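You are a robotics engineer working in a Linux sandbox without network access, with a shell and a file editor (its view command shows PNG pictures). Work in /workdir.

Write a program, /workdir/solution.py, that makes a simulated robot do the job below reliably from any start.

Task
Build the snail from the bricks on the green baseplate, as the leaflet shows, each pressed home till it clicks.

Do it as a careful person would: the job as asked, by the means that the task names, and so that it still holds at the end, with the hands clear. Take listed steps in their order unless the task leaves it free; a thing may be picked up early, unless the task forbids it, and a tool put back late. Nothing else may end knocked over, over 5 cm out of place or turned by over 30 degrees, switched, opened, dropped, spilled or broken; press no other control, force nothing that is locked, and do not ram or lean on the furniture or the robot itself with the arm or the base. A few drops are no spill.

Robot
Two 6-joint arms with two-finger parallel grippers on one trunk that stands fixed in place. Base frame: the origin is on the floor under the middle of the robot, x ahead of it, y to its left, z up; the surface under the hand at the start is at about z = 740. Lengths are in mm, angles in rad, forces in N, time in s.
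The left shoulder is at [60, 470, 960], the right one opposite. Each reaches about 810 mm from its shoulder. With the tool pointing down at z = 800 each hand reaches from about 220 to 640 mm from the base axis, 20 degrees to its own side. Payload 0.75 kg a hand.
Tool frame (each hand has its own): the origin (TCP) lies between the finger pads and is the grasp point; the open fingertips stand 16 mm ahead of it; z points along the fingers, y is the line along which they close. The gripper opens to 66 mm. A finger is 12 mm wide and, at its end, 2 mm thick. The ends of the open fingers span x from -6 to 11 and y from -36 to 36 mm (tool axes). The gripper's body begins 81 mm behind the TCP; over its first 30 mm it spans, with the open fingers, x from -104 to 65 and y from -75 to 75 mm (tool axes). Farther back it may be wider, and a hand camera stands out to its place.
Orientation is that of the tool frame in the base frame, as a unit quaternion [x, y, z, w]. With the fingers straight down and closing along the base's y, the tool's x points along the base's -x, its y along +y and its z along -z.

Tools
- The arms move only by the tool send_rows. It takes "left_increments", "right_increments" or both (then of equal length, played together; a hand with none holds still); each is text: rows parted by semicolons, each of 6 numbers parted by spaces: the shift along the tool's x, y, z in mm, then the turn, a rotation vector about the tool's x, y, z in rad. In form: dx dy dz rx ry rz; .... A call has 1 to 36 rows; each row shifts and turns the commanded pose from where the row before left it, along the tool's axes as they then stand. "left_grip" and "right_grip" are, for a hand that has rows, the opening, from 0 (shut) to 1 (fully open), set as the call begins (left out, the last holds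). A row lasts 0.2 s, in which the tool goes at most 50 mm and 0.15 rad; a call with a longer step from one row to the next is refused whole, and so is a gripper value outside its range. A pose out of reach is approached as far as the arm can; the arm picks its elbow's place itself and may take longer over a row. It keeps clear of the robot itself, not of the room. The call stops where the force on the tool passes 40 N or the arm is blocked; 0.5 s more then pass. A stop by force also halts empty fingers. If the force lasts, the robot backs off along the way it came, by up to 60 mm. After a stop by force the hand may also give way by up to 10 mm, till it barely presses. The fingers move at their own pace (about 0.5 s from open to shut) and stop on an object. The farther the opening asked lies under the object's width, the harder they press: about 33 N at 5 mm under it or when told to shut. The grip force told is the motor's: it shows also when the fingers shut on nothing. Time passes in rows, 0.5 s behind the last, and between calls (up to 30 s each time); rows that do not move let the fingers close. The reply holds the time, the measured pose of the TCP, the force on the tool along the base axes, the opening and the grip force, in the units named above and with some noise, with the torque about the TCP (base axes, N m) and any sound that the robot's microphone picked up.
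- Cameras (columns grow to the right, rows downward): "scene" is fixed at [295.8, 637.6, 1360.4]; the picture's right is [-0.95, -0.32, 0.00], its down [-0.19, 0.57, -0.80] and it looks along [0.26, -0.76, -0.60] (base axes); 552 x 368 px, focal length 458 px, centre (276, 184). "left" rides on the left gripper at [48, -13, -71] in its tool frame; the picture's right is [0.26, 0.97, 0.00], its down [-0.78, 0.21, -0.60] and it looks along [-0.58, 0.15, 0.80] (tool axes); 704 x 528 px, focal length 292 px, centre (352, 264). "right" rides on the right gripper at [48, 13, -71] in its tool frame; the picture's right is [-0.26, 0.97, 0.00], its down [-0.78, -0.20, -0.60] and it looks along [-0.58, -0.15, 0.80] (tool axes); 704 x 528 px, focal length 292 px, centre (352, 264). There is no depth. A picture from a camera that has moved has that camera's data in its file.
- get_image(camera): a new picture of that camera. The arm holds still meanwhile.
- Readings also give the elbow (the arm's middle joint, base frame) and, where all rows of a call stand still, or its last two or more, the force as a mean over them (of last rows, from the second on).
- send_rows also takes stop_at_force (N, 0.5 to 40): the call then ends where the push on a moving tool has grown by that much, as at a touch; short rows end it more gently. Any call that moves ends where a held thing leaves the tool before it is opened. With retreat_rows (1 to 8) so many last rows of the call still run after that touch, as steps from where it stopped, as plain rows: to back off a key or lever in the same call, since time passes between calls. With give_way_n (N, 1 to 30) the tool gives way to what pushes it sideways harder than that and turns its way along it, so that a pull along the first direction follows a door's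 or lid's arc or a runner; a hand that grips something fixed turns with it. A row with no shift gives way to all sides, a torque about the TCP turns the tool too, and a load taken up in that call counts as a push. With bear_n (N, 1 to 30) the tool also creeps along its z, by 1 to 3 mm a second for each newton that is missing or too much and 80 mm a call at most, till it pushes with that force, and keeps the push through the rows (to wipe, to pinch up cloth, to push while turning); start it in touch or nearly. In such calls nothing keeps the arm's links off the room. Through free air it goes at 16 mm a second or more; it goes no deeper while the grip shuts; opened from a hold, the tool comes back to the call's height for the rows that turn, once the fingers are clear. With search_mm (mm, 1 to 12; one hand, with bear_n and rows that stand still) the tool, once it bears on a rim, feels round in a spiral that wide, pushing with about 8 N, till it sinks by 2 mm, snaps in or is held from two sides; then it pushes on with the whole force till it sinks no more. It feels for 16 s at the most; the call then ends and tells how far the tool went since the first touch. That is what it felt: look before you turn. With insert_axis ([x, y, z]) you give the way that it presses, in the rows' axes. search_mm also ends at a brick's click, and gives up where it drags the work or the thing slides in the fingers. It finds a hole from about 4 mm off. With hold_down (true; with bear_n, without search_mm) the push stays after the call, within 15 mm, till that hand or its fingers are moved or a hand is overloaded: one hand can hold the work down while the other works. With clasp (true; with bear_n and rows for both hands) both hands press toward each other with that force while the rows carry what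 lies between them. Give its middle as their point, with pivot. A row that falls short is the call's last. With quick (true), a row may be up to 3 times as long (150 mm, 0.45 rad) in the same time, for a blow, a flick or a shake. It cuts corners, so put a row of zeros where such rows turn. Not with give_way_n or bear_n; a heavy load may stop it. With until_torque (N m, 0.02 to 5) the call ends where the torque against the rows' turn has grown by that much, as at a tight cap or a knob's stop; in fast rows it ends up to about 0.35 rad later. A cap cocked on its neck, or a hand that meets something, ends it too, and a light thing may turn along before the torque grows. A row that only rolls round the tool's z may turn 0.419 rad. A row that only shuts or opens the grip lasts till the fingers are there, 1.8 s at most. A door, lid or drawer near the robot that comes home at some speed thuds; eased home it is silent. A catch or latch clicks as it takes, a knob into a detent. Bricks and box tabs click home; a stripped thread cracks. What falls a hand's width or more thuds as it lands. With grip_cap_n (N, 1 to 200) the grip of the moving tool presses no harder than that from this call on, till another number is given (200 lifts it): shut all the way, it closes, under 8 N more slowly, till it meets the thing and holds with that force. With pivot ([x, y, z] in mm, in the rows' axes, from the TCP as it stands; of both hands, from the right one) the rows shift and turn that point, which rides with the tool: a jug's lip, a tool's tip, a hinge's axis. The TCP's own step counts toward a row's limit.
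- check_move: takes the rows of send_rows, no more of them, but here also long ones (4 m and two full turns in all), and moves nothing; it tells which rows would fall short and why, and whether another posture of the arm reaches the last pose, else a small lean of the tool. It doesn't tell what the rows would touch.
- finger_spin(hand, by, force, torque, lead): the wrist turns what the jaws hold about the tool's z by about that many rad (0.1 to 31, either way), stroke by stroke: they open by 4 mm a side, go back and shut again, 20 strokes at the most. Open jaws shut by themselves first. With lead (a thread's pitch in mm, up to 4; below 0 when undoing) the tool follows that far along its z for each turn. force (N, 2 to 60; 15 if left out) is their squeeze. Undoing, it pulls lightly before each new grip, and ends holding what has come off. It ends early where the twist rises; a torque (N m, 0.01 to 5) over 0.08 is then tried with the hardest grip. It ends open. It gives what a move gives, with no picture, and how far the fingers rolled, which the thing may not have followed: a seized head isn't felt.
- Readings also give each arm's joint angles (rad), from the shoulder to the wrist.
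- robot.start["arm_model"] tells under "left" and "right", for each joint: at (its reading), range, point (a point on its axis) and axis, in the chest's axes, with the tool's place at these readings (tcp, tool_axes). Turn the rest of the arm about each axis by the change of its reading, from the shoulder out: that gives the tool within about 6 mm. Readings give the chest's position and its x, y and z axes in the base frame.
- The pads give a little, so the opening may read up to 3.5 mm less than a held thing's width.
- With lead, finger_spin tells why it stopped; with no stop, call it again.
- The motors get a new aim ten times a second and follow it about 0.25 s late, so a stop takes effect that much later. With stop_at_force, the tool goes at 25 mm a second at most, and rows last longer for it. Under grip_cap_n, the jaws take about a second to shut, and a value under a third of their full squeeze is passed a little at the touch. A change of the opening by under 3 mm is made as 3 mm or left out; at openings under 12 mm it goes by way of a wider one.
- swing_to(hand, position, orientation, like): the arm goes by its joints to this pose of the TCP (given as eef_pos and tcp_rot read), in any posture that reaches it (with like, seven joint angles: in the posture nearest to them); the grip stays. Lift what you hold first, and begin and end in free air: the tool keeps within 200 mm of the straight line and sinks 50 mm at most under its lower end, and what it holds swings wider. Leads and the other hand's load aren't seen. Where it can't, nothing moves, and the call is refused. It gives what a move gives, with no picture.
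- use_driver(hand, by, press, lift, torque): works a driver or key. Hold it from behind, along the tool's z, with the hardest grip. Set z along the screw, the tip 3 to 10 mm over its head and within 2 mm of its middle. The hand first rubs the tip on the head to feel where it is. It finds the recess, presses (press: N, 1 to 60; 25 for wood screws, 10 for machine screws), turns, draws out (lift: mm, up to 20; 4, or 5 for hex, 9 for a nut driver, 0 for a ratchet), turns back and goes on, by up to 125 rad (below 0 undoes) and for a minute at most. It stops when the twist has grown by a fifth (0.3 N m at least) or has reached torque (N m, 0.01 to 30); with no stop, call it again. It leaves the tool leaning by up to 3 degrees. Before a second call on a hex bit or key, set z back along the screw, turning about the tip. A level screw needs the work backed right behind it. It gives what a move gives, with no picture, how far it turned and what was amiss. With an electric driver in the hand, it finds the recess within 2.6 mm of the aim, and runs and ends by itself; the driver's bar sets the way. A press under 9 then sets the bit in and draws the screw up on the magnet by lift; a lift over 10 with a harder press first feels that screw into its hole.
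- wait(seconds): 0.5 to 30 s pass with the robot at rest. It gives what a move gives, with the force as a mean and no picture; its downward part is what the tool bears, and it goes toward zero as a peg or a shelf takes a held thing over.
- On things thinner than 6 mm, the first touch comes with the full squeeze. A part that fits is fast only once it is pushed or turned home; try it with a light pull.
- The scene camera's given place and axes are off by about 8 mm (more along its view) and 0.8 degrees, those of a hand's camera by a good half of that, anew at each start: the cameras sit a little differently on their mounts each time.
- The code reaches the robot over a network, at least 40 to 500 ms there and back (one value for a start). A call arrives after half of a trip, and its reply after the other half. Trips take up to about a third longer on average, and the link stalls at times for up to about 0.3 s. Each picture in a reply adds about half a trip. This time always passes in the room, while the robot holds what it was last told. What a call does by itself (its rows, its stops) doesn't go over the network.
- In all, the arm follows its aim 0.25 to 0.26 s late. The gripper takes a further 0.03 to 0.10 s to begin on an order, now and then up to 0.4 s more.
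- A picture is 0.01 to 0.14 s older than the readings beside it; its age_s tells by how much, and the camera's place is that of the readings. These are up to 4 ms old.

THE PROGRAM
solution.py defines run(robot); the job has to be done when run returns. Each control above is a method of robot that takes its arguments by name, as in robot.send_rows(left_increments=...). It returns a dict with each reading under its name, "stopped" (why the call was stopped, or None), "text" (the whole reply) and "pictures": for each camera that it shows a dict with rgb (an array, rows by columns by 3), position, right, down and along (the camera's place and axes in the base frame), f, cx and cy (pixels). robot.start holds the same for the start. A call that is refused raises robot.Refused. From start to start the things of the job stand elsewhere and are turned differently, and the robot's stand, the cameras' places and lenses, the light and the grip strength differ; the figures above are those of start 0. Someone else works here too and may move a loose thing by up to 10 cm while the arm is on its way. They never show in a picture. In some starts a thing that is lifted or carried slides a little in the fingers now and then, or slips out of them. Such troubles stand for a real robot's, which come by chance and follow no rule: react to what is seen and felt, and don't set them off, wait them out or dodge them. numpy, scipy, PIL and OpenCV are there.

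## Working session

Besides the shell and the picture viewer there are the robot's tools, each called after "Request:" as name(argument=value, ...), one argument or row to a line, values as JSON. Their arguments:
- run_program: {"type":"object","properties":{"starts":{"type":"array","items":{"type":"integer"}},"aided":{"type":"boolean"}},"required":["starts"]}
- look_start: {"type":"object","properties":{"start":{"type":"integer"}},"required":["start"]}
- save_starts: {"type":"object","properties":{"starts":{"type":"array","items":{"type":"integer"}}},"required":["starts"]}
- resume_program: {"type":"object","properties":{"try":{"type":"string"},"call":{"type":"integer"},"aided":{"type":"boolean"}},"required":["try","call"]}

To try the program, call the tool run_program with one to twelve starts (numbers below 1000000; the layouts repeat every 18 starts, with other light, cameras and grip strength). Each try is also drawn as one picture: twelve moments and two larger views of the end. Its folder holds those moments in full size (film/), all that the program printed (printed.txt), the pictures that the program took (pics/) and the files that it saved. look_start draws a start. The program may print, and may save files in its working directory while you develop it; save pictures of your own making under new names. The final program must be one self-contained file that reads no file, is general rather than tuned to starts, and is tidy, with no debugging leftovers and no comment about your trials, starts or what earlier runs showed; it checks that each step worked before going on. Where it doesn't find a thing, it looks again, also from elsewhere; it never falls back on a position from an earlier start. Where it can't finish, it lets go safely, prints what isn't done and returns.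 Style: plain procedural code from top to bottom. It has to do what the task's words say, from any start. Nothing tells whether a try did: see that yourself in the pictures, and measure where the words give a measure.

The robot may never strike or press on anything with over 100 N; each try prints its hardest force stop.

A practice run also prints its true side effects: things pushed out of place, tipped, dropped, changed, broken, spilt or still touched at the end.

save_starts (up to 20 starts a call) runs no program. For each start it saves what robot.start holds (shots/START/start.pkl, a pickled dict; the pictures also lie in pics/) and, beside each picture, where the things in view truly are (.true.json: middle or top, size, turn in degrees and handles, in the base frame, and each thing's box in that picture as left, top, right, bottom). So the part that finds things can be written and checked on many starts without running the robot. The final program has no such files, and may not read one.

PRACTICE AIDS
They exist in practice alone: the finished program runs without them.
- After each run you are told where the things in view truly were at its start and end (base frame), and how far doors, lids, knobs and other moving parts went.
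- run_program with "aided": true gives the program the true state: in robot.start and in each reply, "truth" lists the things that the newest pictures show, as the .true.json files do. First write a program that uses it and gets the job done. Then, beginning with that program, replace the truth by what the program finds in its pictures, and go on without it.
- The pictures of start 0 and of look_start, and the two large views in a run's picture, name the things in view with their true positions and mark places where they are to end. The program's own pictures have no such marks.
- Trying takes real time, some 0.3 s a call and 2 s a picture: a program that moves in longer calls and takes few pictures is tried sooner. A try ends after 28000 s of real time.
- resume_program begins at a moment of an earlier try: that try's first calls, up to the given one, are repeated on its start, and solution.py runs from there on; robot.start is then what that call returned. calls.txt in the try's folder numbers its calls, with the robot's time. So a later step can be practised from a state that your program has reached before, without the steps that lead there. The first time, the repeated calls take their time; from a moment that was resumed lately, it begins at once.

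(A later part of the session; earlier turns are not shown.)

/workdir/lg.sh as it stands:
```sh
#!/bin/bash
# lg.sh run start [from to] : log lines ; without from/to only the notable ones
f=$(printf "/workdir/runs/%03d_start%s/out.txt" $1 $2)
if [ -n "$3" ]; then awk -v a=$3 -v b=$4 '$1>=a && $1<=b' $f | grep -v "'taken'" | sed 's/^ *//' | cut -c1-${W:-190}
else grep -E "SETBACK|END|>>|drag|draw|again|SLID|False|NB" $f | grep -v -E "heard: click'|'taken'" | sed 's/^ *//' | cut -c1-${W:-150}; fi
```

Request:
run_program(
  starts=[11,12,13,14,15,16,17,19],
  aided=true,
)

```text
start 11: the program ran to its end; ended at 1795 s after 902 calls; force stops 0; side effects: none; picture: runs/029_start11/film.png
truly, at the start (base frame, mm): green base plate middle [440.0, -35.0, 745.0], turned 92.0 degrees; yellow two-by-two sloped brick middle [446.0, -201.0, 752.0], turned 100.0 degrees; yellow two-by-four brick middle [522.0, 208.0, 752.0], turned 18.0 degrees; yellow two-by-four brick middle [313.0, -243.0, 752.0], turned 9.0 degrees; red two-by-three brick middle [298.0, 33.0, 752.0], turned -100.0 degrees; red two-by-three brick middle [425.0, -309.0, 752.0], turned -179.0 degrees; yellow two-by-two brick middle [295.0, -133.0, 752.0], turned 57.0 degrees; red two-by-two brick middle [342.0, -41.0, 752.0], turned 180.0 degrees; white two-by-two brick middle [389.0, -209.0, 752.0], turned -51.0 degrees; blue two-by-two brick middle [578.0, -31.0, 752.0], turned -48.0 degrees; yellow two-by-three brick middle [375.0, -395.0, 752.0], turned 41.0 degrees; red two-by-two sloped brick middle [336.0, 167.0, 752.0], turned 151.0 degrees; blue two-by-two brick middle [418.0, 251.0, 752.0], turned 153.0 degrees; blue two-by-two sloped brick middle [522.0, -265.0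, 752.0], turned 137.0 degrees; blue two-by-two building plate middle [511.0, -179.0, 745.0], turned -37.0 degrees; yellow two-by-two building plate middle [507.0, -397.0, 745.0], turned -42.0 degrees
truly, at the end (base frame, mm): green base plate middle [432.0, -199.0, 745.0], turned 25.0 degrees; yellow two-by-two sloped brick middle [360.0, -233.0, 758.0], turned -155.0 degrees; yellow two-by-four brick middle [461.0, -186.0, 758.0], turned -155.0 degrees; yellow two-by-four brick middle [403.0, -213.0, 758.0], turned 25.0 degrees; red two-by-three brick middle [425.0, -203.0, 777.0], turned -155.0 degrees; red two-by-three brick middle [382.0, -223.0, 777.0], turned -155.0 degrees; yellow two-by-two brick middle [476.0, -179.0, 777.0], turned 25.0 degrees; red two-by-two brick middle [374.0, -227.0, 797.0], turned 115.0 degrees; white two-by-two brick middle [403.0, -213.0, 797.0], turned -65.0 degrees; blue two-by-two brick middle [432.0, -199.0, 797.0], turned -65.0 degrees; yellow two-by-three brick middle [483.0, -176.0, 797.0], turned 25.0 degrees; red two-by-two sloped brick middle [374.0, -227.0, 816.0], turned -155.0 degrees; blue two-by-two brick middle [403.0, -213.0, 816.0], turned 115.0 degrees; blue two-by-two sloped brick middle [432.0, -200.0, 816.0], turned 25.0 degrees; blue two-by-two building plate middle [403.0, -213.0, 829.0], turned -65.0 degrees; yellow two-by-two building plate middle [490.0, -172.0, 809.0], turned -65.0 degrees
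Not built in: black round

start 12: the program ran to its end; ended at 1688 s after 983 calls; force stops 1, the hardest at 40 N; side effects: none; picture: runs/029_start12/film.png
truly, at the start (base frame, mm): green base plate middle [482.0, 29.0, 745.0], turned 91.0 degrees; yellow two-by-two sloped brick middle [428.0, 185.0, 752.0], turned 6.0 degrees; yellow two-by-four brick middle [356.0, 19.0, 752.0], turned -152.0 degrees; yellow two-by-four brick middle [590.0, -310.0, 752.0], turned 12.0 degrees; red two-by-three brick middle [368.0, 331.0, 752.0], turned -58.0 degrees; red two-by-three brick middle [339.0, -113.0, 752.0], turned -131.0 degrees; yellow two-by-two brick middle [498.0, 229.0, 752.0], turned 150.0 degrees; red two-by-two brick middle [566.0, 51.0, 752.0], turned 7.0 degrees; white two-by-two brick middle [379.0, -228.0, 752.0], turned 81.0 degrees; blue two-by-two brick middle [434.0, 355.0, 752.0], turned -8.0 degrees; yellow two-by-three brick middle [456.0, -153.0, 752.0], turned 11.0 degrees; red two-by-two sloped brick middle [521.0, 164.0, 752.0], turned -55.0 degrees; blue two-by-two brick middle [549.0, 289.0, 752.0], turned 125.0 degrees; blue two-by-two sloped brick middle [598.0, -54.0, 752.0], turned -25.0 degrees; blue two-by-two building plate middle [451.0, -218.0, 745.0], turned 84.0 degrees; yellow two-by-two building plate middle [603.0, -123.0, 745.0], turned 129.0 degrees
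truly, at the end (base frame, mm): green base plate middle [410.0, -211.0, 745.0], turned 37.0 degrees; yellow two-by-two sloped brick middle [347.0, -259.0, 758.0], turned -143.0 degrees; yellow two-by-four brick middle [436.0, -192.0, 758.0], turned -143.0 degrees; yellow two-by-four brick middle [385.0, -230.0, 758.0], turned 37.0 degrees; red two-by-three brick middle [366.0, -245.0, 777.0], turned -143.0 degrees; yellow two-by-two brick middle [449.0, -182.0, 778.0], turned 127.0 degrees; red two-by-two brick middle [359.0, -249.0, 797.0], turned 37.0 degrees; yellow two-by-three brick middle [455.0, -177.0, 797.0], turned 37.0 degrees; red two-by-two sloped brick middle [359.0, -249.0, 816.0], turned -143.0 degrees; blue two-by-two sloped brick middle [410.0, -211.0, 816.0], turned 37.0 degrees; blue two-by-two building plate middle [385.0, -230.0, 829.0], turned 127.0 degrees; yellow two-by-two building plate middle [462.0, -172.0, 809.0], turned 127.0 degrees; black round brick middle [449.0, -170.0, 826.0], turned -119.0 degrees; black round brick middle [461.0, -183.0, 822.0], turned 107.0 degrees; post knob middle [347.0, -460.0, 750.0], turned 0.0 degrees; post knob middle [347.0, -516.0, 750.0], turned 0.0 degrees

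start 13: the program ran to its end; ended at 1283 s after 723 calls; force stops 0; side effects: none; picture: runs/029_start13/film.png
truly, at the start (base frame, mm): green base plate middle [447.0, -61.0, 745.0], turned 83.0 degrees; yellow two-by-two sloped brick middle [619.0, -295.0, 752.0], turned 156.0 degrees; yellow two-by-four brick middle [511.0, 188.0, 752.0], turned 31.0 degrees; yellow two-by-four brick middle [567.0, -170.0, 752.0], turned 66.0 degrees; red two-by-three brick middle [605.0, -77.0, 752.0], turned 152.0 degrees; red two-by-three brick middle [360.0, -236.0, 752.0], turned -15.0 degrees; yellow two-by-two brick middle [434.0, 129.0, 752.0], turned -119.0 degrees; red two-by-two brick middle [564.0, 3.0, 752.0], turned 34.0 degrees; white two-by-two brick middle [554.0, -266.0, 752.0], turned -132.0 degrees; blue two-by-two brick middle [322.0, -106.0, 752.0], turned -117.0 degrees; yellow two-by-three brick middle [434.0, -237.0, 752.0], turned 170.0 degrees; red two-by-two sloped brick middle [348.0, 80.0, 752.0], turned -90.0 degrees; blue two-by-two brick middle [411.0, 214.0, 752.0], turned -7.0 degrees; blue two-by-two sloped brick middle [338.0, -175.0, 752.0], turned -72.0 degrees; blue two-by-two building plate middle [594.0, -354.0, 745.0], turned 83.0 degrees; yellow two-by-two building plate middle [438.0, -343.0, 745.0], turned 35.0 degrees
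truly, at the end (base frame, mm): green base plate middle [406.0, -228.0, 745.0], turned 59.0 degrees; yellow two-by-two sloped brick middle [365.0, -297.0, 758.0], turned -121.0 degrees; yellow two-by-four brick middle [422.0, -201.0, 758.0], turned 59.0 degrees; yellow two-by-four brick middle [389.0, -256.0, 758.0], turned -121.0 degrees; red two-by-three brick middle [402.0, -235.0, 777.0], turned 59.0 degrees; red two-by-three brick middle [377.0, -276.0, 777.0], turned 59.0 degrees; yellow two-by-two brick middle [430.0, -187.0, 777.0], turned -121.0 degrees; red two-by-two brick middle [373.0, -283.0, 797.0], turned 59.0 degrees; white two-by-two brick middle [389.0, -256.0, 797.0], turned -121.0 degrees; blue two-by-two brick middle [406.0, -228.0, 797.0], turned -121.0 degrees; yellow two-by-three brick middle [434.0, -180.0, 797.0], turned -121.0 degrees; red two-by-two sloped brick middle [373.0, -284.0, 816.0], turned -121.0 degrees; blue two-by-two brick middle [389.0, -256.0, 816.0], turned -31.0 degrees; blue two-by-two sloped brick middle [406.0, -228.0, 816.0], turned 59.0 degrees; blue two-by-two building plate middle [389.0, -256.0, 829.0], turned 149.0 degrees; yellow two-by-two building plate middle [438.0, -173.0, 809.0], turned 59.0 degrees

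start 14: the program ran to its end; ended at 1304 s after 771 calls; force stops 0; side effects: none; picture: runs/029_start14/film.png
truly, at the start (base frame, mm): green base plate middle [432.0, -71.0, 745.0], turned 91.0 degrees; yellow two-by-two sloped brick middle [306.0, 12.0, 752.0], turned -143.0 degrees; yellow two-by-four brick middle [426.0, 141.0, 752.0], turned -171.0 degrees; yellow two-by-four brick middle [364.0, -468.0, 752.0], turned 32.0 degrees; red two-by-three brick middle [289.0, -56.0, 752.0], turned -109.0 degrees; red two-by-three brick middle [409.0, -252.0, 752.0], turned -67.0 degrees; yellow two-by-two brick middle [515.0, -93.0, 752.0], turned 174.0 degrees; red two-by-two brick middle [447.0, 210.0, 752.0], turned 139.0 degrees; white two-by-two brick middle [386.0, 70.0, 752.0], turned 165.0 degrees; blue two-by-two brick middle [441.0, 67.0, 752.0], turned 18.0 degrees; yellow two-by-three brick middle [306.0, -333.0, 752.0], turned -25.0 degrees; red two-by-two sloped brick middle [361.0, 200.0, 752.0], turned 34.0 degrees; blue two-by-two brick middle [511.0, 107.0, 752.0], turned -145.0 degrees; blue two-by-two sloped brick middle [523.0, -153.0, 752.0], turned 49.0 degrees; blue two-by-two building plate middle [529.0, -320.0, 745.0], turned 134.0 degrees; yellow two-by-two building plate middle [322.0, -220.0, 745.0], turned 20.0 degrees
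truly, at the end (base frame, mm): green base plate middle [372.0, -233.0, 745.0], turned 47.0 degrees; yellow two-by-two sloped brick middle [318.0, -292.0, 758.0], turned -133.0 degrees; yellow two-by-four brick middle [394.0, -209.0, 758.0], turned 47.0 degrees; yellow two-by-four brick middle [350.0, -256.0, 758.0], turned 47.0 degrees; red two-by-three brick middle [334.0, -274.0, 777.0], turned 47.0 degrees; red two-by-two brick middle [329.0, -280.0, 797.0], turned 137.0 degrees; yellow two-by-three brick middle [410.0, -191.0, 797.0], turned 47.0 degrees; red two-by-two sloped brick middle [329.0, -280.0, 816.0], turned -133.0 degrees; blue two-by-two brick middle [350.0, -256.0, 816.0], turned -133.0 degrees; blue two-by-two sloped brick middle [372.0, -233.0, 816.0], turned 47.0 degrees; blue two-by-two building plate middle [350.0, -256.0, 829.0], turned 138.0 degrees; yellow two-by-two building plate middle [415.0, -185.0, 809.0], turned 47.0 degrees; black round brick middle [416.0, -197.0, 822.0], turned -19.0 degrees; black round brick middle [404.0, -186.0, 822.0], turned 171.0 degrees; post knob middle [297.0, -560.0, 750.0], turned 0.0 degrees; post knob middle [297.0, -616.0, 750.0], turned 0.0 degrees

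start 15: the program ran to its end; ended at 1365 s after 850 calls; force stops 1, the hardest at 41 N; side effects: none; picture: runs/029_start15/film.png
truly, at the start (base frame, mm): green base plate middle [436.0, -83.0, 745.0], turned 90.0 degrees; yellow two-by-two sloped brick middle [346.0, -165.0, 752.0], turned -102.0 degrees; yellow two-by-four brick middle [481.0, 66.0, 752.0], turned 167.0 degrees; yellow two-by-four brick middle [315.0, 15.0, 752.0], turned 1.0 degrees; red two-by-three brick middle [535.0, -60.0, 752.0], turned -80.0 degrees; red two-by-three brick middle [431.0, -372.0, 752.0], turned -49.0 degrees; yellow two-by-two brick middle [523.0, 209.0, 752.0], turned -50.0 degrees; red two-by-two brick middle [288.0, -194.0, 752.0], turned -47.0 degrees; white two-by-two brick middle [421.0, -231.0, 752.0], turned 158.0 degrees; blue two-by-two brick middle [458.0, 175.0, 752.0], turned -51.0 degrees; yellow two-by-three brick middle [390.0, -306.0, 752.0], turned -166.0 degrees; red two-by-two sloped brick middle [383.0, 152.0, 752.0], turned -145.0 degrees; blue two-by-two brick middle [406.0, 52.0, 752.0], turned -30.0 degrees; blue two-by-two sloped brick middle [508.0, -232.0, 752.0], turned -123.0 degrees; blue two-by-two building plate middle [554.0, -400.0, 745.0], turned 171.0 degrees; yellow two-by-two building plate middle [365.0, -233.0, 745.0], turned -95.0 degrees
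truly, at the end (base frame, mm): green base plate middle [406.0, -184.0, 745.0], turned 75.0 degrees; yellow two-by-two sloped brick middle [386.0, -261.0, 758.0], turned -105.0 degrees; yellow two-by-four brick middle [415.0, -153.0, 758.0], turned 75.0 degrees; yellow two-by-four brick middle [398.0, -215.0, 758.0], turned 75.0 degrees; red two-by-three brick middle [404.0, -191.0, 777.0], turned -105.0 degrees; red two-by-three brick middle [392.0, -238.0, 777.0], turned 75.0 degrees; yellow two-by-two brick middle [419.0, -137.0, 777.0], turned 75.0 degrees; red two-by-two brick middle [390.0, -246.0, 797.0], turned -15.0 degrees; white two-by-two brick middle [398.0, -215.0, 797.0], turned 165.0 degrees; blue two-by-two brick middle [398.0, -215.0, 816.0], turned -15.0 degrees; yellow two-by-three brick middle [421.0, -130.0, 796.0], turned 75.0 degrees; red two-by-two sloped brick middle [390.0, -246.0, 816.0], turned -105.0 degrees; blue two-by-two brick middle [406.0, -184.0, 797.0], turned -15.0 degrees; blue two-by-two sloped brick middle [406.0, -184.0, 816.0], turned 75.0 degrees; blue two-by-two building plate middle [398.0, -215.0, 829.0], turned -105.0 degrees; yellow two-by-two building plate middle [421.0, -122.0, 813.0], turned 165.0 degrees
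Not built in: yellow plate
Not built in: black round
Not built in: black round

start 16: the program ran to its end; ended at 590 s after 317 calls; force stops 0; side effects: none; picture: runs/029_start16/film.png
truly, at the start (base frame, mm): green base plate middle [432.0, -71.0, 745.0], turned 91.0 degrees; yellow two-by-two sloped brick middle [515.0, -409.0, 752.0], turned -109.0 degrees; yellow two-by-four brick middle [311.0, -158.0, 752.0], turned -44.0 degrees; yellow two-by-four brick middle [348.0, -374.0, 752.0], turned 152.0 degrees; red two-by-three brick middle [406.0, 152.0, 752.0], turned -45.0 degrees; red two-by-three brick middle [473.0, -344.0, 752.0], turned 74.0 degrees; yellow two-by-two brick middle [352.0, -57.0, 752.0], turned -178.0 degrees; red two-by-two brick middle [298.0, -63.0, 752.0], turned -133.0 degrees; white two-by-two brick middle [414.0, -239.0, 752.0], turned -126.0 degrees; blue two-by-two brick middle [401.0, 244.0, 752.0], turned 155.0 degrees; yellow two-by-three brick middle [521.0, -152.0, 752.0], turned -81.0 degrees; red two-by-two sloped brick middle [315.0, 47.0, 752.0], turned 117.0 degrees; blue two-by-two brick middle [539.0, -23.0, 752.0], turned -52.0 degrees; blue two-by-two sloped brick middle [292.0, -301.0, 752.0], turned -179.0 degrees; blue two-by-two building plate middle [312.0, -238.0, 745.0], turned -172.0 degrees; yellow two-by-two building plate middle [427.0, -417.0, 745.0], turned 34.0 degrees
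truly, at the end (base frame, mm): green base plate middle [405.0, -205.0, 745.0], turned 71.0 degrees; yellow two-by-two sloped brick middle [379.0, -280.0, 758.0], turned -109.0 degrees; yellow two-by-four brick middle [416.0, -174.0, 758.0], turned -109.0 degrees; yellow two-by-four brick middle [394.0, -235.0, 758.0], turned -109.0 degrees; red two-by-three brick middle [308.0, 57.0, 762.0], turned -62.0 degrees; red two-by-three brick middle [386.0, -257.0, 777.0], turned 71.0 degrees; yellow two-by-two brick middle [352.0, -57.0, 752.0], turned -178.0 degrees; red two-by-two brick middle [298.0, -63.0, 752.0], turned -133.0 degrees; white two-by-two brick middle [500.0, -242.0, 752.0], turned -153.0 degrees; blue two-by-two brick middle [401.0, 244.0, 752.0], turned 155.0 degrees; yellow two-by-three brick middle [521.0, -152.0, 752.0], turned -81.0 degrees; red two-by-two sloped brick middle [322.0, 38.0, 752.0], turned 117.0 degrees; blue two-by-two brick middle [539.0, -23.0, 752.0], turned -52.0 degrees; blue two-by-two sloped brick middle [292.0, -301.0, 752.0], turned -179.0 degrees; blue two-by-two building plate middle [312.0, -238.0, 745.0], turned -172.0 degrees; yellow two-by-two building plate middle [427.0, -417.0, 745.0], turned 34.0 degrees
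Not built in: red 2x3
Not built in: yellow 2x2
Not built in: red 2x2
Not built in: white 2x2
Not built in: blue 2x2
Not built in: yellow 2x3
Not built in: red slope
Not built in: blue 2x2
Not built in: blue slope
Not built in: blue plate
Not built in: yellow plate
Not built in: black round
Not built in: black round

start 17: the program ran to its end; ended at 1513 s after 830 calls; force stops 1, the hardest at 40 N; side effects: none; picture: runs/029_start17/film.png
truly, at the start (base frame, mm): green base plate middle [463.0, -24.0, 745.0], turned 57.0 degrees; yellow two-by-two sloped brick middle [458.0, -177.0, 752.0], turned 165.0 degrees; yellow two-by-four brick middle [295.0, -91.0, 752.0], turned -59.0 degrees; yellow two-by-four brick middle [385.0, -250.0, 752.0], turned 159.0 degrees; red two-by-three brick middle [278.0, 283.0, 752.0], turned 177.0 degrees; red two-by-three brick middle [299.0, -180.0, 752.0], turned 40.0 degrees; yellow two-by-two brick middle [551.0, 228.0, 752.0], turned -161.0 degrees; red two-by-two brick middle [367.0, 238.0, 752.0], turned -96.0 degrees; white two-by-two brick middle [537.0, -279.0, 752.0], turned -161.0 degrees; blue two-by-two brick middle [333.0, 118.0, 752.0], turned -171.0 degrees; yellow two-by-three brick middle [344.0, -349.0, 752.0], turned 25.0 degrees; red two-by-two sloped brick middle [464.0, 223.0, 752.0], turned -22.0 degrees; blue two-by-two brick middle [306.0, 189.0, 752.0], turned 3.0 degrees; blue two-by-two sloped brick middle [535.0, -218.0, 752.0], turned 75.0 degrees; blue two-by-two building plate middle [298.0, -285.0, 745.0], turned -109.0 degrees; yellow two-by-two building plate middle [547.0, -410.0, 745.0], turned 42.0 degrees
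truly, at the end (base frame, mm): green base plate middle [426.0, -205.0, 745.0], turned 36.0 degrees; yellow two-by-two sloped brick middle [361.0, -251.0, 758.0], turned -144.0 degrees; yellow two-by-four brick middle [452.0, -186.0, 758.0], turned -144.0 degrees; red two-by-three brick middle [380.0, -237.0, 777.0], turned 36.0 degrees; yellow two-by-two brick middle [465.0, -176.0, 777.0], turned -144.0 degrees; red two-by-two brick middle [374.0, -242.0, 797.0], turned -144.0 degrees; yellow two-by-three brick middle [471.0, -172.0, 797.0], turned 36.0 degrees; red two-by-two sloped brick middle [374.0, -242.0, 816.0], turned -144.0 degrees; blue two-by-two building plate middle [399.0, -223.0, 829.0], turned -144.0 degrees; black round brick middle [476.0, -178.0, 822.0], turned 165.0 degrees; post knob middle [297.0, -510.0, 750.0], turned 0.0 degrees; toadstool flat middle [365.0, -595.0, 774.0], turned -90.0 degrees; post knob middle [297.0, -566.0, 750.0], turned 0.0 degrees; fir tree flat middle [498.0, -545.0, 801.0], turned -90.0 degrees; hill flat middle [430.0, -595.0, 773.0], turned -90.0 degrees; scenery stand middle [470.0, -595.0, 749.0], turned -90.0 degrees

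start 19: the program ran to its end; ended at 1210 s after 764 calls; force stops 0; side effects: none; picture: runs/029_start19/film.png
truly, at the start (base frame, mm): green base plate middle [467.0, -149.0, 745.0], turned 89.0 degrees; yellow two-by-two sloped brick middle [342.0, -320.0, 752.0], turned -16.0 degrees; yellow two-by-four brick middle [430.0, 50.0, 752.0], turned -180.0 degrees; yellow two-by-four brick middle [610.0, -422.0, 752.0], turned 105.0 degrees; red two-by-three brick middle [513.0, 121.0, 752.0], turned -82.0 degrees; red two-by-three brick middle [501.0, -395.0, 752.0], turned 80.0 degrees; yellow two-by-two brick middle [354.0, -172.0, 752.0], turned -29.0 degrees; red two-by-two brick middle [372.0, 129.0, 752.0], turned -12.0 degrees; white two-by-two brick middle [481.0, -472.0, 752.0], turned -92.0 degrees; blue two-by-two brick middle [371.0, -91.0, 752.0], turned -164.0 degrees; yellow two-by-three brick middle [575.0, -312.0, 752.0], turned 86.0 degrees; red two-by-two sloped brick middle [501.0, 6.0, 752.0], turned 18.0 degrees; blue two-by-two brick middle [388.0, 197.0, 752.0], turned 80.0 degrees; blue two-by-two sloped brick middle [565.0, -191.0, 752.0], turned 34.0 degrees; blue two-by-two building plate middle [347.0, -388.0, 745.0], turned -43.0 degrees; yellow two-by-two building plate middle [564.0, -22.0, 745.0], turned -89.0 degrees
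truly, at the end (base frame, mm): green base plate middle [439.0, -231.0, 745.0], turned 67.0 degrees; yellow two-by-two sloped brick middle [407.0, -304.0, 758.0], turned -113.0 degrees; yellow two-by-four brick middle [451.0, -201.0, 758.0], turned -113.0 degrees; yellow two-by-four brick middle [426.0, -260.0, 758.0], turned -113.0 degrees; red two-by-three brick middle [417.0, -282.0, 777.0], turned 67.0 degrees; red two-by-two brick middle [414.0, -290.0, 797.0], turned -23.0 degrees; yellow two-by-three brick middle [461.0, -179.0, 797.0], turned -113.0 degrees; red two-by-two sloped brick middle [414.0, -290.0, 816.0], turned -113.0 degrees; blue two-by-two brick middle [426.0, -260.0, 816.0], turned 67.0 degrees; blue two-by-two sloped brick middle [439.0, -231.0, 816.0], turned 67.0 degrees; blue two-by-two building plate middle [426.0, -260.0, 829.0], turned -23.0 degrees; yellow two-by-two building plate middle [464.0, -172.0, 809.0], turned -23.0 degrees; black round brick middle [453.0, -176.0, 822.0], turned 3.0 degrees; post knob middle [347.0, -610.0, 750.0], turned 0.0 degrees; post knob middle [347.0, -666.0, 750.0], turned 0.0 degrees; toadstool flat middle [415.0, -695.0, 774.0], turned -90.0 degrees
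```

```bash
cd /workdir && for s in 11 12 13 14 15 16 17 19; do echo "== $s"; W=170 ./lg.sh 29 $s | grep -v -E "drag|END"; done
```

```text
== 11
1468 c740 pushed 6 False
1500 c759 pushed 6 False
1592 c802    d115 k156 rel [-0.2 12.7 2.7 -2.2 0.8 0.1] base [428.5 -202.5 741.4 24.4] held [11.8 -0.5 -21.6 0.6] 0.75 0.63 SLID
1623 c819 SETBACK the brick is not home
== 12
89 c36 SETBACK the brick is not where it was
1488 c861 pushed 6 False
1537 c898 pushed 6 False
1555 c910 pushed 6 False
1649 c961 pushed 6 False
1662 c970 pushed 6 False
1680 c982    >> ['heard: pop']
== 13
== 14
1283 c761 pushed 6 False
== 15
734 c449 SETBACK the fingers did not get round the brick
846 c524 again 5.52 [-3.3 -2.3] [0.1 -0.2 0.0]
1211 c756    >> ['stopped in row 3 (right hand): the force on the tool passed its limit at 41 N (the readings are from after the stop); the commanded pose is now the meas
1211 c756 pressed 34 False [0.0 -0.8 1.6]
1229 c767 SETBACK the fingers did not get round the brick
== 16
416 c234 SETBACK the brick is not where it was
== 17
94 c36 SETBACK the brick is not where it was
304 c153    >> ['stopped in row 1 (right hand): the force on the tool passed its limit at 40 N (the readings are from after the stop); the commanded pose is now the measu
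== 19
```

```bash
cd /workdir && W=170 ./lg.sh 29 16 340 600 | cut -c1-330; echo; W=150 ./lg.sh 29 15 1160 1290
```

```text
344 c194 grasp miss [0.2 0.1 -0.2] width 30.30
349 c198    d25 k45 rel [0.2 0.9 47.4 -0.5 0.0 -0.3] base [412.7 -208.6 742.3 70.2] held [0.2 0.5 -21.5 -0.2] 0.68 0.75 
354 c201    d26 k46 rel [1.6 -1.5 7.7 -0.2 -0.2 -0.3] base [412.3 -208.8 742.8 70.2] held [0.2 0.4 -21.5 -0.2] 0.72 0.76 
357 c203 nudge 2 h 2.06 miss [0.2 -0.3] [0.2 0.0 -0.1]
358 c205    d27 k47 rel [-0.1 0.1 3.5 0.2 0.2 -0.0] base [411.7 -208.3 742.7 70.3] held [0.2 0.5 -21.5 -0.2] 0.73 0.76 
363 c208    d28 k48 rel [-0.1 0.0 4.0 -0.1 0.1 -0.2] base [412.0 -208.6 741.9 70.3] held left 0.66 0.79 
371 c212    >> ['heard: click']
373 c213 pressed 18 True [-1.9 -0.7 -1.9]
378 c217    d29 k49 rel [-0.3 -0.1 0.9 0.0 0.2 -0.3] base [410.9 -209.2 741.9 70.2] held left 0.66 0.77 
378 c217 === PIECE 4 red 2x3
383 c218 shift left red 2x3 [418.8 148.8] to [324.0 40.0]
387 c221 pick left red 2x3 [417.7 147.2 741.5] off [-1.1 -1.6 -0.0] match 0.83 lean 0.00 cost 0.61
394 c224 grasp miss [-1.0 -0.1 -0.6] width 30.30
416 c234 by edges 0.36
416 c234 SETBACK the brick is not where it was
466 c258 loose 12 black round 347,93; black round 507,139; blue slope 296,-304; blue plate 317,-242; blue 2x2 415,240; blue 2x2 548,-31; red 2x2 305,-64; red slope 330,36
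504 c278 loose 12 black round 347,93; black round 507,139; blue slope 298,-304; blue plate 318,-241; blue 2x2 416,240; blue 2x2 549,-31; red 2x2 305,-64; red slope 330,36
543 c298 loose 12 black round 347,93; black round 506,140; blue slope 298,-304; blue plate 318,-241; blue 2x2 414,240; blue 2x2 548,-31; red 2x2 305,-64; red slope 330,36
582 c318 loose 12 black round 347,93; black round 507,140; blue slope 298,-304; blue plate 317,-241; blue 2x2 415,240; blue 2x2 548,-31; red 2x2 305,-64; red slope 331,35
590 c319 END real 588.56 cpu 97.50 looks 90

1160 c716 grasp miss [-0.1 1.1 1.8] width 30.70
1166 c720    d86 k129 rel [-1.0 0.5 38.8 0.5 0.8 0.5] base [404.9 -181.8 742.4 75.2] held [0.9 0.5 -13.3 0.2] 0.78 0.77 
1170 c723    d87 k130 rel [1.6 -2.0 8.7 0.7 -0.5 0.1] base [404.8 -181.9 742.6 75.1] held [0.8 0.6 -13.1 0.2] 0.76 0.75 
1172 c725 nudge 2 h 0.53 miss [0.7 0.6] [-0.4 -0.7 -0.2]
1174 c727    d88 k131 rel [-0.9 -0.2 4.2 1.7 -0.1 0.2] base [405.0 -181.8 742.0 75.0] held [0.7 0.6 -13.0 0.2] 0.73 0.78 
1176 c729    d89 k132 rel [-0.6 -0.2 4.5 1.7 -0.0 0.3] base [404.9 -181.8 741.9 75.0] held [0.8 0.6 -13.0 0.2] 0.73 0.77 
1179 c731    d90 k133 rel [-0.2 -0.3 5.5 1.6 -0.1 0.3] base [404.6 -181.8 742.1 75.0] held [0.7 0.6 -13.0 0.2] 0.73 0.78 
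1183 c735 nudge 4 h 3.33 miss [-0.0 0.4] [-0.3 -1.6 -0.2]
1185 c737    d91 k134 rel [0.6 0.4 4.1 1.8 -0.1 0.5] base [404.8 -182.0 742.2 75.0] held [0.8 0.6 -13.0 0.3] 0.72 0.79 
1187 c739    d92 k135 rel [1.0 0.4 6.7 1.8 -0.3 0.4] base [404.9 -181.9 742.2 75.0] held [0.8 0.6 -13.0 0.3] 0.73 0.79 
1191 c742 nudge 3 h 3.25 miss [0.1 0.1] [-0.5 -1.9 -0.2]
1192 c744    d93 k136 rel [-0.5 0.2 4.1 1.9 -0.1 0.2] base [404.7 -181.8 742.4 75.0] held [0.7 0.6 -13.0 0.2] 0.73 0.78 
1197 c747    d94 k137 rel [-0.7 0.2 4.8 0.1 -0.1 -0.1] base [404.8 -181.7 742.0 74.9] held left 0.70 0.86 
1211 c756    >> ['stopped in row 3 (right hand): the force on the tool passed its limit at 41 N (the readings are from after the stop); the commanded 
1211 c756 pressed 34 False [0.0 -0.8 1.6]
1216 c760    d95 k138 rel [-0.5 -0.1 4.7 0.2 -0.1 -0.1] base [404.7 -181.7 741.4 75.0] held left 0.73 0.85 
1229 c767 SETBACK the fingers did not get round the brick
1265 c791 loose 2 black round 336,176; black round 304,221 base [404.8 -181.6 75.2]
```

```bash
cd /workdir && W=140 ./lg.sh 29 11 1440 1800 | sed -E 's/base \[([0-9.-]+) ([0-9.-]+) ([0-9.-]+) [0-9.-]+\]/b \1 \2 \3/' | grep -v nudge; echo; W=140 ./lg.sh 29 12 1470 1700 | sed -E 's/base \[([0-9.-]+) ([0-9.-]+) ([0-9.-]+) [0-9.-]+\]/b \1 \2 \3/' | grep -v nudge
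```

```text
1445 c728    d100 k139 rel [1.0 -0.9 47.4 -0.1 0.1 -0.3] b 425.0 -204.5 741.4 held [2.2 0.3 -16.1 0.1] 0.76 0.62 
1451 c731    d101 k140 rel [2.2 0.2 9.5 0.1 -0.5 0.2] b 424.9 -204.6 741.5 held [1.7 0.4 -15.6 0.2] 0.75 0.61 
1460 c737    d102 k141 rel [1.0 -0.2 3.7 0.1 -0.2 -0.1] b 425.1 -204.4 741.1 held [1.9 0.4 -15.8 0.1] 0.75 0.53 
1468 c740 pushed 6 False
1470 c742    d103 k142 rel [1.7 -0.2 5.0 0.3 -0.2 -0.1] b 425.3 -204.3 741.3 held [1.8 0.2 -15.6 0.2] 0.75 0.53 
1473 c744    d104 k143 rel [1.8 -0.2 3.7 0.2 -0.3 -0.0] b 425.2 -204.3 741.3 held [1.9 0.2 -15.6 0.2] 0.76 0.49 
1476 c746    d105 k144 rel [1.6 -0.3 4.1 0.2 -0.2 -0.0] b 425.2 -204.3 741.5 held [1.8 0.2 -15.6 0.2] 0.75 0.51 
1480 c748    d106 k145 rel [1.6 -0.2 4.8 0.2 -0.2 -0.0] b 425.1 -204.2 741.5 held [2.0 0.2 -15.7 0.2] 0.75 0.55 
1483 c750    d107 k146 rel [1.6 -0.5 5.5 0.3 -0.3 -0.1] b 425.3 -204.1 741.2 held [1.9 0.2 -15.6 0.2] 0.75 0.53 
1492 c756    d108 k147 rel [-1.0 0.4 3.8 0.1 0.2 -0.1] b 425.4 -204.1 741.2 held [2.0 0.2 -15.6 0.2] 0.75 0.49 
1500 c759 pushed 6 False
1502 c761    d109 k148 rel [-1.3 -0.1 4.6 0.0 0.3 -0.1] b 425.2 -204.2 741.7 held [1.9 0.4 -15.4 0.1] 0.76 0.55 
1505 c763    d110 k149 rel [-1.4 -0.3 5.4 0.0 0.2 -0.1] b 425.1 -204.2 741.5 held [1.9 0.4 -15.4 0.1] 0.76 0.59 
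1510 c766    d111 k150 rel [0.1 0.4 2.0 0.1 -0.1 -0.1] b 425.0 -204.5 741.2 held [2.0 0.4 -15.5 0.1] 0.75 0.55 
1513 c767    >> ['heard: click']
1515 c768 pushed 3 True
1522 c772    d112 k151 rel [0.2 -0.4 1.5 -0.0 0.0 2.3] b 428.7 -202.7 741.3 held left 0.77 0.82 
1522 c772 === PIECE 16 black round
1528 c773 shift left black round [528.9 280.3] to [384.0 4.0]
1533 c776 pick left black round [528.5 279.7 741.0] off [-0.4 -0.6 0.0] match 0.85 lean 0.00 cost 0.73
1540 c779 grasp miss [-1.2 -0.8 0.0] width 14.60
1566 c789 pick right black round [384.2 2.9 740.5] off [0.2 -1.1 -0.0] match 0.88 lean 0.00 cost 4.79
1573 c792 grasp miss [-1.4 0.0 -0.1] width 14.60
1581 c796    d113 k154 rel [-0.3 0.1 46.4 0.1 -0.2 -0.3] b 428.7 -202.5 741.4 held [-0.5 0.3 -20.8 0.3] 0.76 0.57 
1587 c799    d114 k155 rel [1.9 0.8 10.4 -0.2 -0.5 0.1] b 428.4 -202.6 741.7 held [-0.7 0.3 -20.4 0.2] 0.77 0.55 
1592 c802    d115 k156 rel [-0.2 12.7 2.7 -2.2 0.8 0.1] b 428.5 -202.5 741.4 held [11.8 -0.5 -21.6 0.6] 0.75 0.63 SLID
1595 c804    d116 k157 rel [-0.1 13.1 2.2 -2.1 0.8 0.2] b 428.3 -202.7 741.4 held [13.0 -0.4 -22.4 0.6] 0.76 0.67 
1598 c806    d117 k158 rel [-0.1 12.9 2.5 -2.1 0.7 0.2] b 428.6 -202.7 741.5 held [13.0 -0.3 -22.9 0.6] 0.76 0.63 
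1602 c808    d118 k159 rel [-0.2 12.2 3.2 -2.1 0.7 0.2] b 428.5 -202.7 741.4 held [13.1 0.2 -23.1 0.7] 0.76 0.62 
1605 c810    d119 k160 rel [-0.2 11.9 3.6 -2.1 0.6 0.2] b 428.4 -202.6 741.3 held [12.9 0.6 -23.7 0.7] 0.76 0.57 
1605 c810 sticks -0.04
1623 c819    d120 k161 rel [-0.3 -5.7 -1.2 -0.0 -0.1 2.3] b 429.0 -202.9 741.3 held left 0.74 0.36 
1623 c819 SETBACK the brick is not home
1671 c843 loose 0  base [428.2 -202.6 24.6]
1710 c863 loose 0  base [428.2 -202.6 24.6]
1750 c883 loose 0  base [428.2 -202.6 24.6]
1789 c903 loose 0  base [428.2 -202.6 24.6]
1794 c904 END real 1760.54 cpu 132.65 looks 200

1470 c848    d102 k149 rel [2.2 -1.2 8.5 -0.4 -0.6 -0.2] b 408.4 -221.0 741.0 held [1.0 0.2 -20.4 -0.1] 0.73 0.62 
1481 c858    d103 k150 rel [1.2 -0.0 2.8 -0.4 -0.2 -0.1] b 408.2 -221.0 740.8 held [1.0 0.1 -20.5 -0.1] 0.73 0.59 
1488 c861 pushed 6 False
1489 c863    d104 k151 rel [1.7 -0.2 3.0 -0.4 -0.2 -0.1] b 408.2 -221.1 741.0 held [1.0 0.2 -20.4 -0.1] 0.72 0.54 
1492 c865    d105 k152 rel [2.1 -0.0 3.7 -0.4 -0.3 -0.1] b 408.2 -221.0 740.9 held [1.0 0.1 -20.5 -0.1] 0.71 0.55 
1495 c867    d106 k153 rel [2.3 0.1 4.5 -0.4 -0.4 -0.1] b 408.3 -221.1 741.0 held [1.0 0.1 -20.5 -0.1] 0.72 0.56 
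1498 c869    d107 k154 rel [2.7 0.2 5.3 -0.4 -0.6 -0.1] b 408.2 -221.2 741.1 held [1.0 0.0 -20.5 -0.1] 0.72 0.59 
1504 c874    d108 k155 rel [-1.7 -0.5 2.7 -0.2 0.5 -0.4] b 408.3 -221.0 740.8 held [1.0 0.1 -20.4 -0.1] 0.73 0.54 
1506 c876    d109 k156 rel [-1.4 -0.8 4.0 -0.3 0.5 -0.4] b 408.4 -221.1 740.9 held [1.0 0.1 -20.3 -0.1] 0.71 0.57 
1509 c878    d110 k157 rel [-1.3 -0.9 4.6 -0.3 0.4 -0.4] b 408.4 -221.0 740.9 held [1.0 0.1 -20.4 -0.1] 0.72 0.60 
1512 c880    d111 k158 rel [-1.1 -1.0 6.5 -0.3 0.3 -0.4] b 408.4 -220.8 741.0 held [1.0 0.1 -20.4 -0.1] 0.72 0.66 
1517 c884    d112 k159 rel [-1.7 -0.1 2.7 -0.4 0.3 -0.3] b 408.5 -221.1 740.7 held [0.9 0.2 -20.3 -0.1] 0.72 0.57 
1519 c886    d113 k160 rel [-1.1 0.0 4.9 -0.5 0.1 -0.3] b 408.3 -221.1 741.0 held [1.0 0.1 -20.4 -0.1] 0.72 0.65 
1522 c888    d114 k161 rel [-0.4 1.0 7.4 -0.2 -0.2 -0.4] b 408.4 -221.0 741.1 held [1.0 0.1 -20.4 -0.1] 0.73 0.71 
1531 c895    d115 k162 rel [-1.0 -0.2 2.5 -0.3 0.2 -0.4] b 408.3 -221.0 740.8 held [1.0 0.1 -20.4 -0.1] 0.72 0.59 
1537 c898 pushed 6 False
1539 c900    d116 k163 rel [-0.6 -0.3 3.4 -0.4 0.1 -0.3] b 408.5 -220.8 741.0 held [1.1 0.1 -20.3 -0.1] 0.72 0.61 
1541 c902    d117 k164 rel [-0.1 0.8 4.8 -0.4 -0.0 -0.3] b 408.3 -220.8 740.9 held [1.0 0.1 -20.3 -0.1] 0.72 0.66 
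1544 c904    d118 k165 rel [0.2 0.9 5.7 -0.4 -0.1 -0.3] b 408.3 -220.9 740.8 held [1.1 0.0 -20.4 -0.1] 0.72 0.68 
1548 c907    d119 k166 rel [-1.0 -0.3 2.5 -0.4 0.4 -0.4] b 408.6 -220.9 740.8 held [1.0 0.1 -20.3 -0.1] 0.73 0.57 
1555 c910 pushed 6 False
1556 c912    d120 k167 rel [-0.3 -0.5 2.9 -0.4 0.1 -0.4] b 408.4 -220.7 741.0 held [1.0 0.0 -20.3 -0.1] 0.72 0.55 
1559 c914    d121 k168 rel [-0.3 -0.5 3.5 -0.5 0.1 -0.4] b 408.7 -220.8 741.0 held [1.1 0.1 -20.3 -0.1] 0.72 0.56 
1562 c916    d122 k169 rel [-0.1 -0.6 4.2 -0.4 0.0 -0.4] b 408.6 -220.9 740.8 held [1.0 0.0 -20.3 -0.1] 0.72 0.59 
1565 c918    d123 k170 rel [0.1 -0.6 4.9 -0.4 -0.1 -0.4] b 408.8 -220.8 741.1 held [1.1 0.0 -20.3 -0.1] 0.72 0.57 
1565 c918 sticks 0.22
1580 c927    d124 k171 rel [-1.9 -0.4 1.5 -0.1 -0.2 2.3] b 409.0 -220.8 741.0 held left 0.71 0.64 
1580 c927 === PIECE 16 black round
1586 c928 shift left black round [586.0 205.4] to [408.0 -20.0]
1591 c931 pick left black round [584.3 203.9 741.7] off [-1.8 -1.5 0.0] match 0.83 lean 0.15 cost 9.93
1597 c934 grasp miss [0.7 -1.1 3.6] width 14.60
1620 c944 pick right black round [406.3 -21.3 740.2] off [-1.7 -1.3 -0.0] match 0.82 lean 0.00 cost 1.21
1626 c947 grasp miss [1.9 1.5 3.3] width 15.00
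1633 c951    d125 k174 rel [0.4 -2.5 48.7 -0.4 -0.3 -0.2] b 408.8 -220.4 740.9 held [2.3 0.1 -18.9 -0.2] 0.69 0.66 
1638 c954    d126 k175 rel [2.3 -0.3 10.3 -0.3 -0.6 0.1] b 408.7 -220.5 740.8 held [2.4 0.2 -19.1 -0.1] 0.71 0.56 
1643 c958    d127 k176 rel [-0.1 0.0 3.0 -0.3 -0.0 0.1] b 408.6 -220.4 740.5 held [2.3 0.2 -18.9 -0.1] 0.71 0.59 
1649 c961 pushed 6 False
1651 c963    d128 k177 rel [0.7 1.1 5.9 -0.3 -0.4 0.2] b 408.7 -220.4 740.8 held [2.3 0.2 -18.8 -0.2] 0.71 0.54 
1656 c967    d129 k178 rel [-0.4 -1.0 3.2 -0.4 0.0 -0.1] b 408.6 -220.6 740.5 held [2.2 0.2 -18.8 -0.2] 0.70 0.52 
1662 c970 pushed 6 False
1664 c972    d130 k179 rel [0.0 -1.1 4.6 -0.4 -0.2 -0.1] b 408.5 -220.5 740.7 held [2.2 0.1 -18.9 -0.2] 0.70 0.55 
1667 c974    d131 k180 rel [0.1 -1.0 6.4 -0.3 -0.4 -0.1] b 408.5 -220.5 740.8 held [2.4 0.1 -19.1 -0.2] 0.70 0.52 
1670 c977    d132 k181 rel [0.1 0.0 2.7 -0.2 -0.1 -0.0] b 408.8 -220.5 740.6 held [2.3 0.0 -19.0 -0.1] 0.70 0.53 
1675 c979    >> ['heard: click']
1677 c980 pushed 6 True
1680 c982    >> ['heard: pop']
1683 c984    d133 k182 rel [1.4 -0.0 -0.1 0.1 0.1 4.6] b 409.4 -220.0 740.7 held left 0.67 0.71 
1688 c985 END real 1685.21 cpu 147.17 looks 183
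```

```bash
cd /workdir && for s in 12 17; do W=520 ./lg.sh 29 $s 60 125 | grep -v grasp; echo; done; for s in 2 3 6 7; do W=120 ./lg.sh 28 $s 60 125 | grep -B3 SETBACK | grep -v loose; done; for s in 11 13 14 15 16 19; do grep -m1 loose runs/029_start$s/out.txt | cut -c1-25; done;  W=170 ./lg.sh 29 17 280 320; W=170 ./lg.sh 29 15 700 760; grep -B2 -A2 "force" runs/029_start12/out.txt runs/028_start[45]/out.txt | cut -c1-200; grep -i -n "stop" runs/029_start12/calls.txt | head -5 | cut -c1-300
```

```text
67 c32 calibrate left 6 cost 4.20 [0.0 0.1 -0.2 -0.2 -1.2 -0.2] [-0.9 -1.6 -8.9] [488.7 28.9 742.0]
67 c32 loose 16 black round 587,206; black round 392,118; blue plate 452,-228; blue 2x2 437,346; blue 2x2 554,280; blue slope 605,-65; red 2x3 340,-120; red 2x3 371,321; red slope 527,155; red 2x2 572,41; white 2x2 378,-236; yellow 2x4 590,-322; yellow slope 432,178; yellow 2x2 504,224; yellow 2x3 461,-166; yellow plate 609,-135 base [486.5 18.7 89.8]
86 c33 shift right white 2x2 [378.1 -235.5] to [420.0 -320.0]
89 c36 by edges 0.12
89 c36 SETBACK the brick is not where it was
99 c41 shift right white 2x2 [387.4 -177.4] to [456.0 -296.0]
106 c44 pick right white 2x2 [387.5 -178.1 741.4] off [0.2 -0.7 -0.0] match 0.79 lean 0.00 cost 2.54
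125 c53 shift right yellow 2x3 [458.0 -161.9] to [528.0 -248.0]

75 c32 calibrate left 5 cost 2.89 [-0.0 0.1 -0.1 1.4 -1.3 -0.8] [2.9 1.2 -3.3] [465.4 -27.7 740.8]
75 c32 loose 17 black round 533,107; black round 342,-21; blue plate 299,-287; blue slope 539,-222; blue 2x2 309,187; blue 2x2 336,115; red 2x3 301,-182; red 2x3 282,281; red 2x2 371,236; red slope 471,224; white 2x2 540,-283; yellow 2x3 345,-352; yellow plate 550,-414; yellow 2x4 388,-253; yellow 2x4 297,-92; yellow slope 462,-181; yellow 2x2 557,227 base [466.6 -26.9 56.3]
90 c33 shift right yellow 2x4 [387.8 -252.7] to [444.0 -320.0]
94 c36 by edges 0.04
94 c36 SETBACK the brick is not where it was
106 c41 shift right yellow slope [461.7 -177.8] to [516.0 -344.0]
114 c44 pick right yellow slope [460.2 -179.4 739.0] off [-1.5 -1.6 0.0] match 0.82 lean 0.00 cost 2.96

81 c33 shift right yellow plate [392.4 -285.8] to [384.0 -344.0]
84 c36 by edges 0.03
84 c36 SETBACK the brick is not where it was
67 c32 calibrate left 5 cost 3.88 [-0.0 -0.1 0.1 -0.6 0.7 -2.5] [-4.6 -1.2 -6.0] [485.8 -7.5 740.6]
84 c33 shift right yellow 2x2 [380.1 -259.3] to [336.0 -296.0]
87 c36 SETBACK the brick is not where it was
93 c39 grasp miss [0.3 0.1 1.0] width 30.60
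104 c45 shift right white 2x2 [471.0 -148.9] to [324.0 -212.0]
108 c48 by edges 0.58
108 c48 SETBACK the brick is not where it was
99 c43 shift right yellow 2x3 [383.1 -313.7] to [360.0 -344.0]
102 c46 by edges 0.06
102 c46 SETBACK the brick is not where it was
    75 c32 loose 17 black
    66 c32 loose 17 black
    65 c32 loose 17 black
    65 c32 loose 17 black
    70 c32 loose 15 black
    67 c32 loose 16 black
280 c140    d13 k34 rel [-0.2 0.1 3.7 -0.2 0.3 -0.0] base [440.6 -193.1 740.4 36.0] held [-1.1 0.4 -22.6 1.0] 0.73 0.73 
285 c143    d14 k35 rel [-0.0 0.0 3.8 -0.1 0.1 -0.1] base [441.0 -193.4 740.2 35.9] held left 0.72 0.82 
302 c152    >> ['heard: click']
304 c153    >> ['stopped in row 1 (right hand): the force on the tool passed its limit at 40 N (the readings are from after the stop); the commanded pose is now the measu
304 c153 pressed 38 True [-2.5 -2.3 -2.7]
309 c157    d15 k36 rel [-0.0 -0.1 0.6 -0.1 -0.1 -0.1] base [440.6 -193.8 739.8 35.9] held left 0.72 0.82 
309 c157 === PIECE 2 yellow 2x4
315 c160 pick right yellow 2x4 [296.7 -91.7 741.7] off [0.0 0.7 0.0] match 0.80 lean 0.00 cost 3.40
703 c432 grasp miss [-1.2 -0.1 0.6] width 30.40
722 c442 pick right blue 2x2 [385.4 -0.4 741.0] off [1.4 -4.4 0.0] match 0.82 lean 0.00 cost 5.43
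734 c449 SETBACK the fingers did not get round the brick
746 c457 pick right blue 2x2 [385.2 -0.1 740.9] off [-0.3 0.3 0.0] match 0.83 lean 0.00 cost 2.57
752 c460 grasp miss [0.3 1.2 -0.2] width 30.40
758 c464    d47 k81 rel [-0.6 -1.0 49.0 -0.3 -0.3 0.2] base [408.8 -177.0 742.1 74.3] held [1.5 0.5 -20.0 -0.4] 0.80 0.82 
runs/029_start12/out.txt-   318 c158    d7 k31 rel [-0.3 0.1 4.0 -0.0 0.3 -0.2] base [418.8 -209.4 741.3 36.2] held [-2.5 0.6 -20.5 0.5] 0.74 0.74 
runs/029_start12/out.txt-   323 c161    d8 k32 rel [-0.2 -0.1 4.5 0.0 0.1 -0.2] base [418.6 -209.3 740.6 36.1] held left 0.70 0.83 
runs/029_start12/out.txt:   339 c170    >> ['heard: click', 'stopped in row 5 (right hand): the force on the tool passed its limit at 40 N (the readings are from after the stop); the commanded pose is
runs/029_start12/out.txt-   339 c170 pressed 38 True [-2.1 -0.6 -1.9]
runs/029_start12/out.txt-   344 c174    d9 k33 rel [-0.2 0.0 1.2 -0.1 -0.1 -0.2] base [418.5 -209.5 740.4 36.1] held left 0.69 0.83 
--
runs/028_start4/out.txt-   445 c241    d27 k49 rel [0.1 0.1 3.1 0.3 0.3 0.1] base [453.3 -222.2 742.6 55.3] held [-1.8 0.3 -21.7 0.3] 0.77 0.73 
runs/028_start4/out.txt-   450 c244    d28 k50 rel [0.2 -0.0 3.1 -0.1 0.1 0.1] base [453.3 -222.3 742.2 55.3] held left 0.73 0.80 
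runs/028_start4/out.txt:   467 c253    >> ['heard: click', 'stopped in row 3 (right hand): the force on the tool passed its limit at 42 N (the readings are from after the stop); the commanded pose is 
runs/028_start4/out.txt-   467 c253 pressed 38 True [-1.7 -1.4 -2.5]
runs/028_start4/out.txt-   473 c257    d29 k51 rel [-0.1 0.1 0.7 -0.1 -0.1 0.0] base [453.3 -222.5 741.8 55.3] held left 0.73 0.77 
--
runs/028_start5/out.txt-   378 c211    d14 k49 rel [-0.2 0.1 3.6 -0.0 0.4 0.0] base [471.7 -252.3 741.6 39.3] held [-0.2 0.4 -20.0 0.3] 0.75 0.73 
runs/028_start5/out.txt-   383 c214    d15 k50 rel [0.0 0.0 3.6 -0.1 0.1 -0.1] base [471.7 -252.6 741.6 39.3] held left 0.81 0.84 
runs/028_start5/out.txt:   397 c222    >> ['heard: click', 'stopped in row 5 (right hand): the force on the tool passed its limit at 40 N (the readings are from after the stop); the commanded pose is 
runs/028_start5/out.txt-   397 c222 pressed 34 True [-1.5 -1.9 -2.7]
runs/028_start5/out.txt-   402 c226    d16 k51 rel [0.0 -0.0 0.2 -0.1 -0.1 -0.1] base [471.4 -252.7 741.4 39.3] held left 0.81 0.84 
```

```bash
cd /workdir && for f in runs/02[789]*/out.txt; do echo -n "$(echo $f | cut -d/ -f2) "; awk '/PIECE/{p=$5} /pressed/{printf "%s:%s%s ", p,$4,($5=="True"?"":"!")} END{print ""}' $f; done; grep -c . runs/029_start12/calls.txt; sed -n 163,172p runs/029_start12/calls.txt | cut -c1-250
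```

```text
027_start0 0:10 1:42 2:38 3:22 4:18 5:18 6:34 7:26 
027_start10 0:14 1:38 2:34 3:30 4:22 5:14 6:22 7:14 8:18 9:22 10:22 11:18 12:34! 12:34 13:18 14:22 
027_start2 0:22 1:30 2:34 
027_start9 0:10 1:34 2:34 3:26 4:22 5:22 6:26 7:22 8:18 9:18 10:22 11:14 12:26 13:18 14:22 
028_start0 0:14 1:30 2:34 3:26 4:18 5:22 6:34 7:22 8:18 9:22 
028_start2 0:10 1:34 2:30 3:22 4:18 5:18 6:26 
028_start3 0:10 1:34 2:30 3:18 4:22 5:18 6:14 7:14 8:14 9:22 10:10 11:18 12:22 13:14 14:14 
028_start4 0:10 1:34 2:34 3:38 4:18 5:18 6:18 7:18 8:18 9:22 10:10 11:18 12:18 13:18 14:18 
028_start5 0:10 1:38 2:34 3:22 4:22 5:22 6:22 7:22 8:14 9:22 10:10 11:22 12:18 13:18 14:18 
028_start6 0:10 1:30 2:34 3:30 4:18 5:22 6:26 7:14 8:18 9:22 10:14 11:26 12:18 13:22 14:22 
028_start7 0:10 1:34 2:30 3:26 4:22 5:18 6:30 7:18 8:18 9:22 10:14 11:18 12:18 13:18 14:18 16:8 
028_start8 0:14 1:38 2:30 3:22 4:18 5:30 6:18 7:22 8:14 9:22 10:14 
029_start11 0:10 1:34 2:34 3:22 4:18 5:22 6:22 7:18 8:18 9:22 10:14 11:14 12:14 13:18 14:26 
029_start12 0:10 1:38 2:34 3:18 4:22 5:22 6:30 7:22 8:18 9:26 10:14 11:26 12:14 13:18 14:22 
029_start13 0:14 1:34 2:30 3:22 4:18 5:18 6:26 7:18 8:14 9:22 10:14 11:14 12:18 13:18 14:18 
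029_start14 0:34 1:38 2:38 3:22 4:22 5:34 6:38 7:14 8:22 9:22 10:10 11:26 12:22 13:18 14:14 
029_start15 0:10 1:34 2:26 3:22 4:18 5:18 6:30 7:18 8:14 9:18 10:18 11:18 12:14 13:14 14:34! 
029_start16 0:14 1:34 2:30 3:18 
029_start17 0:14 1:38 2:30 3:26 4:22 5:14 6:30 7:18 8:14 9:22 10:10 11:22 12:14 13:14 14:18 
029_start19 0:18 1:30 2:30 3:22 4:18 5:22 6:30 7:18 8:18 9:18 10:22 11:18 12:14 13:14 14:18 
983
163 329.9 s send_rows
164 331.7 s send_rows
165 333.4 s send_rows
166 335.2 s send_rows
167 336.9 s send_rows
168 338.9 s send_rows
169 340.7 s send_rows
170 342.6 s send_rows
171 344.0 s send_rows
172 344.3 s get_image
```

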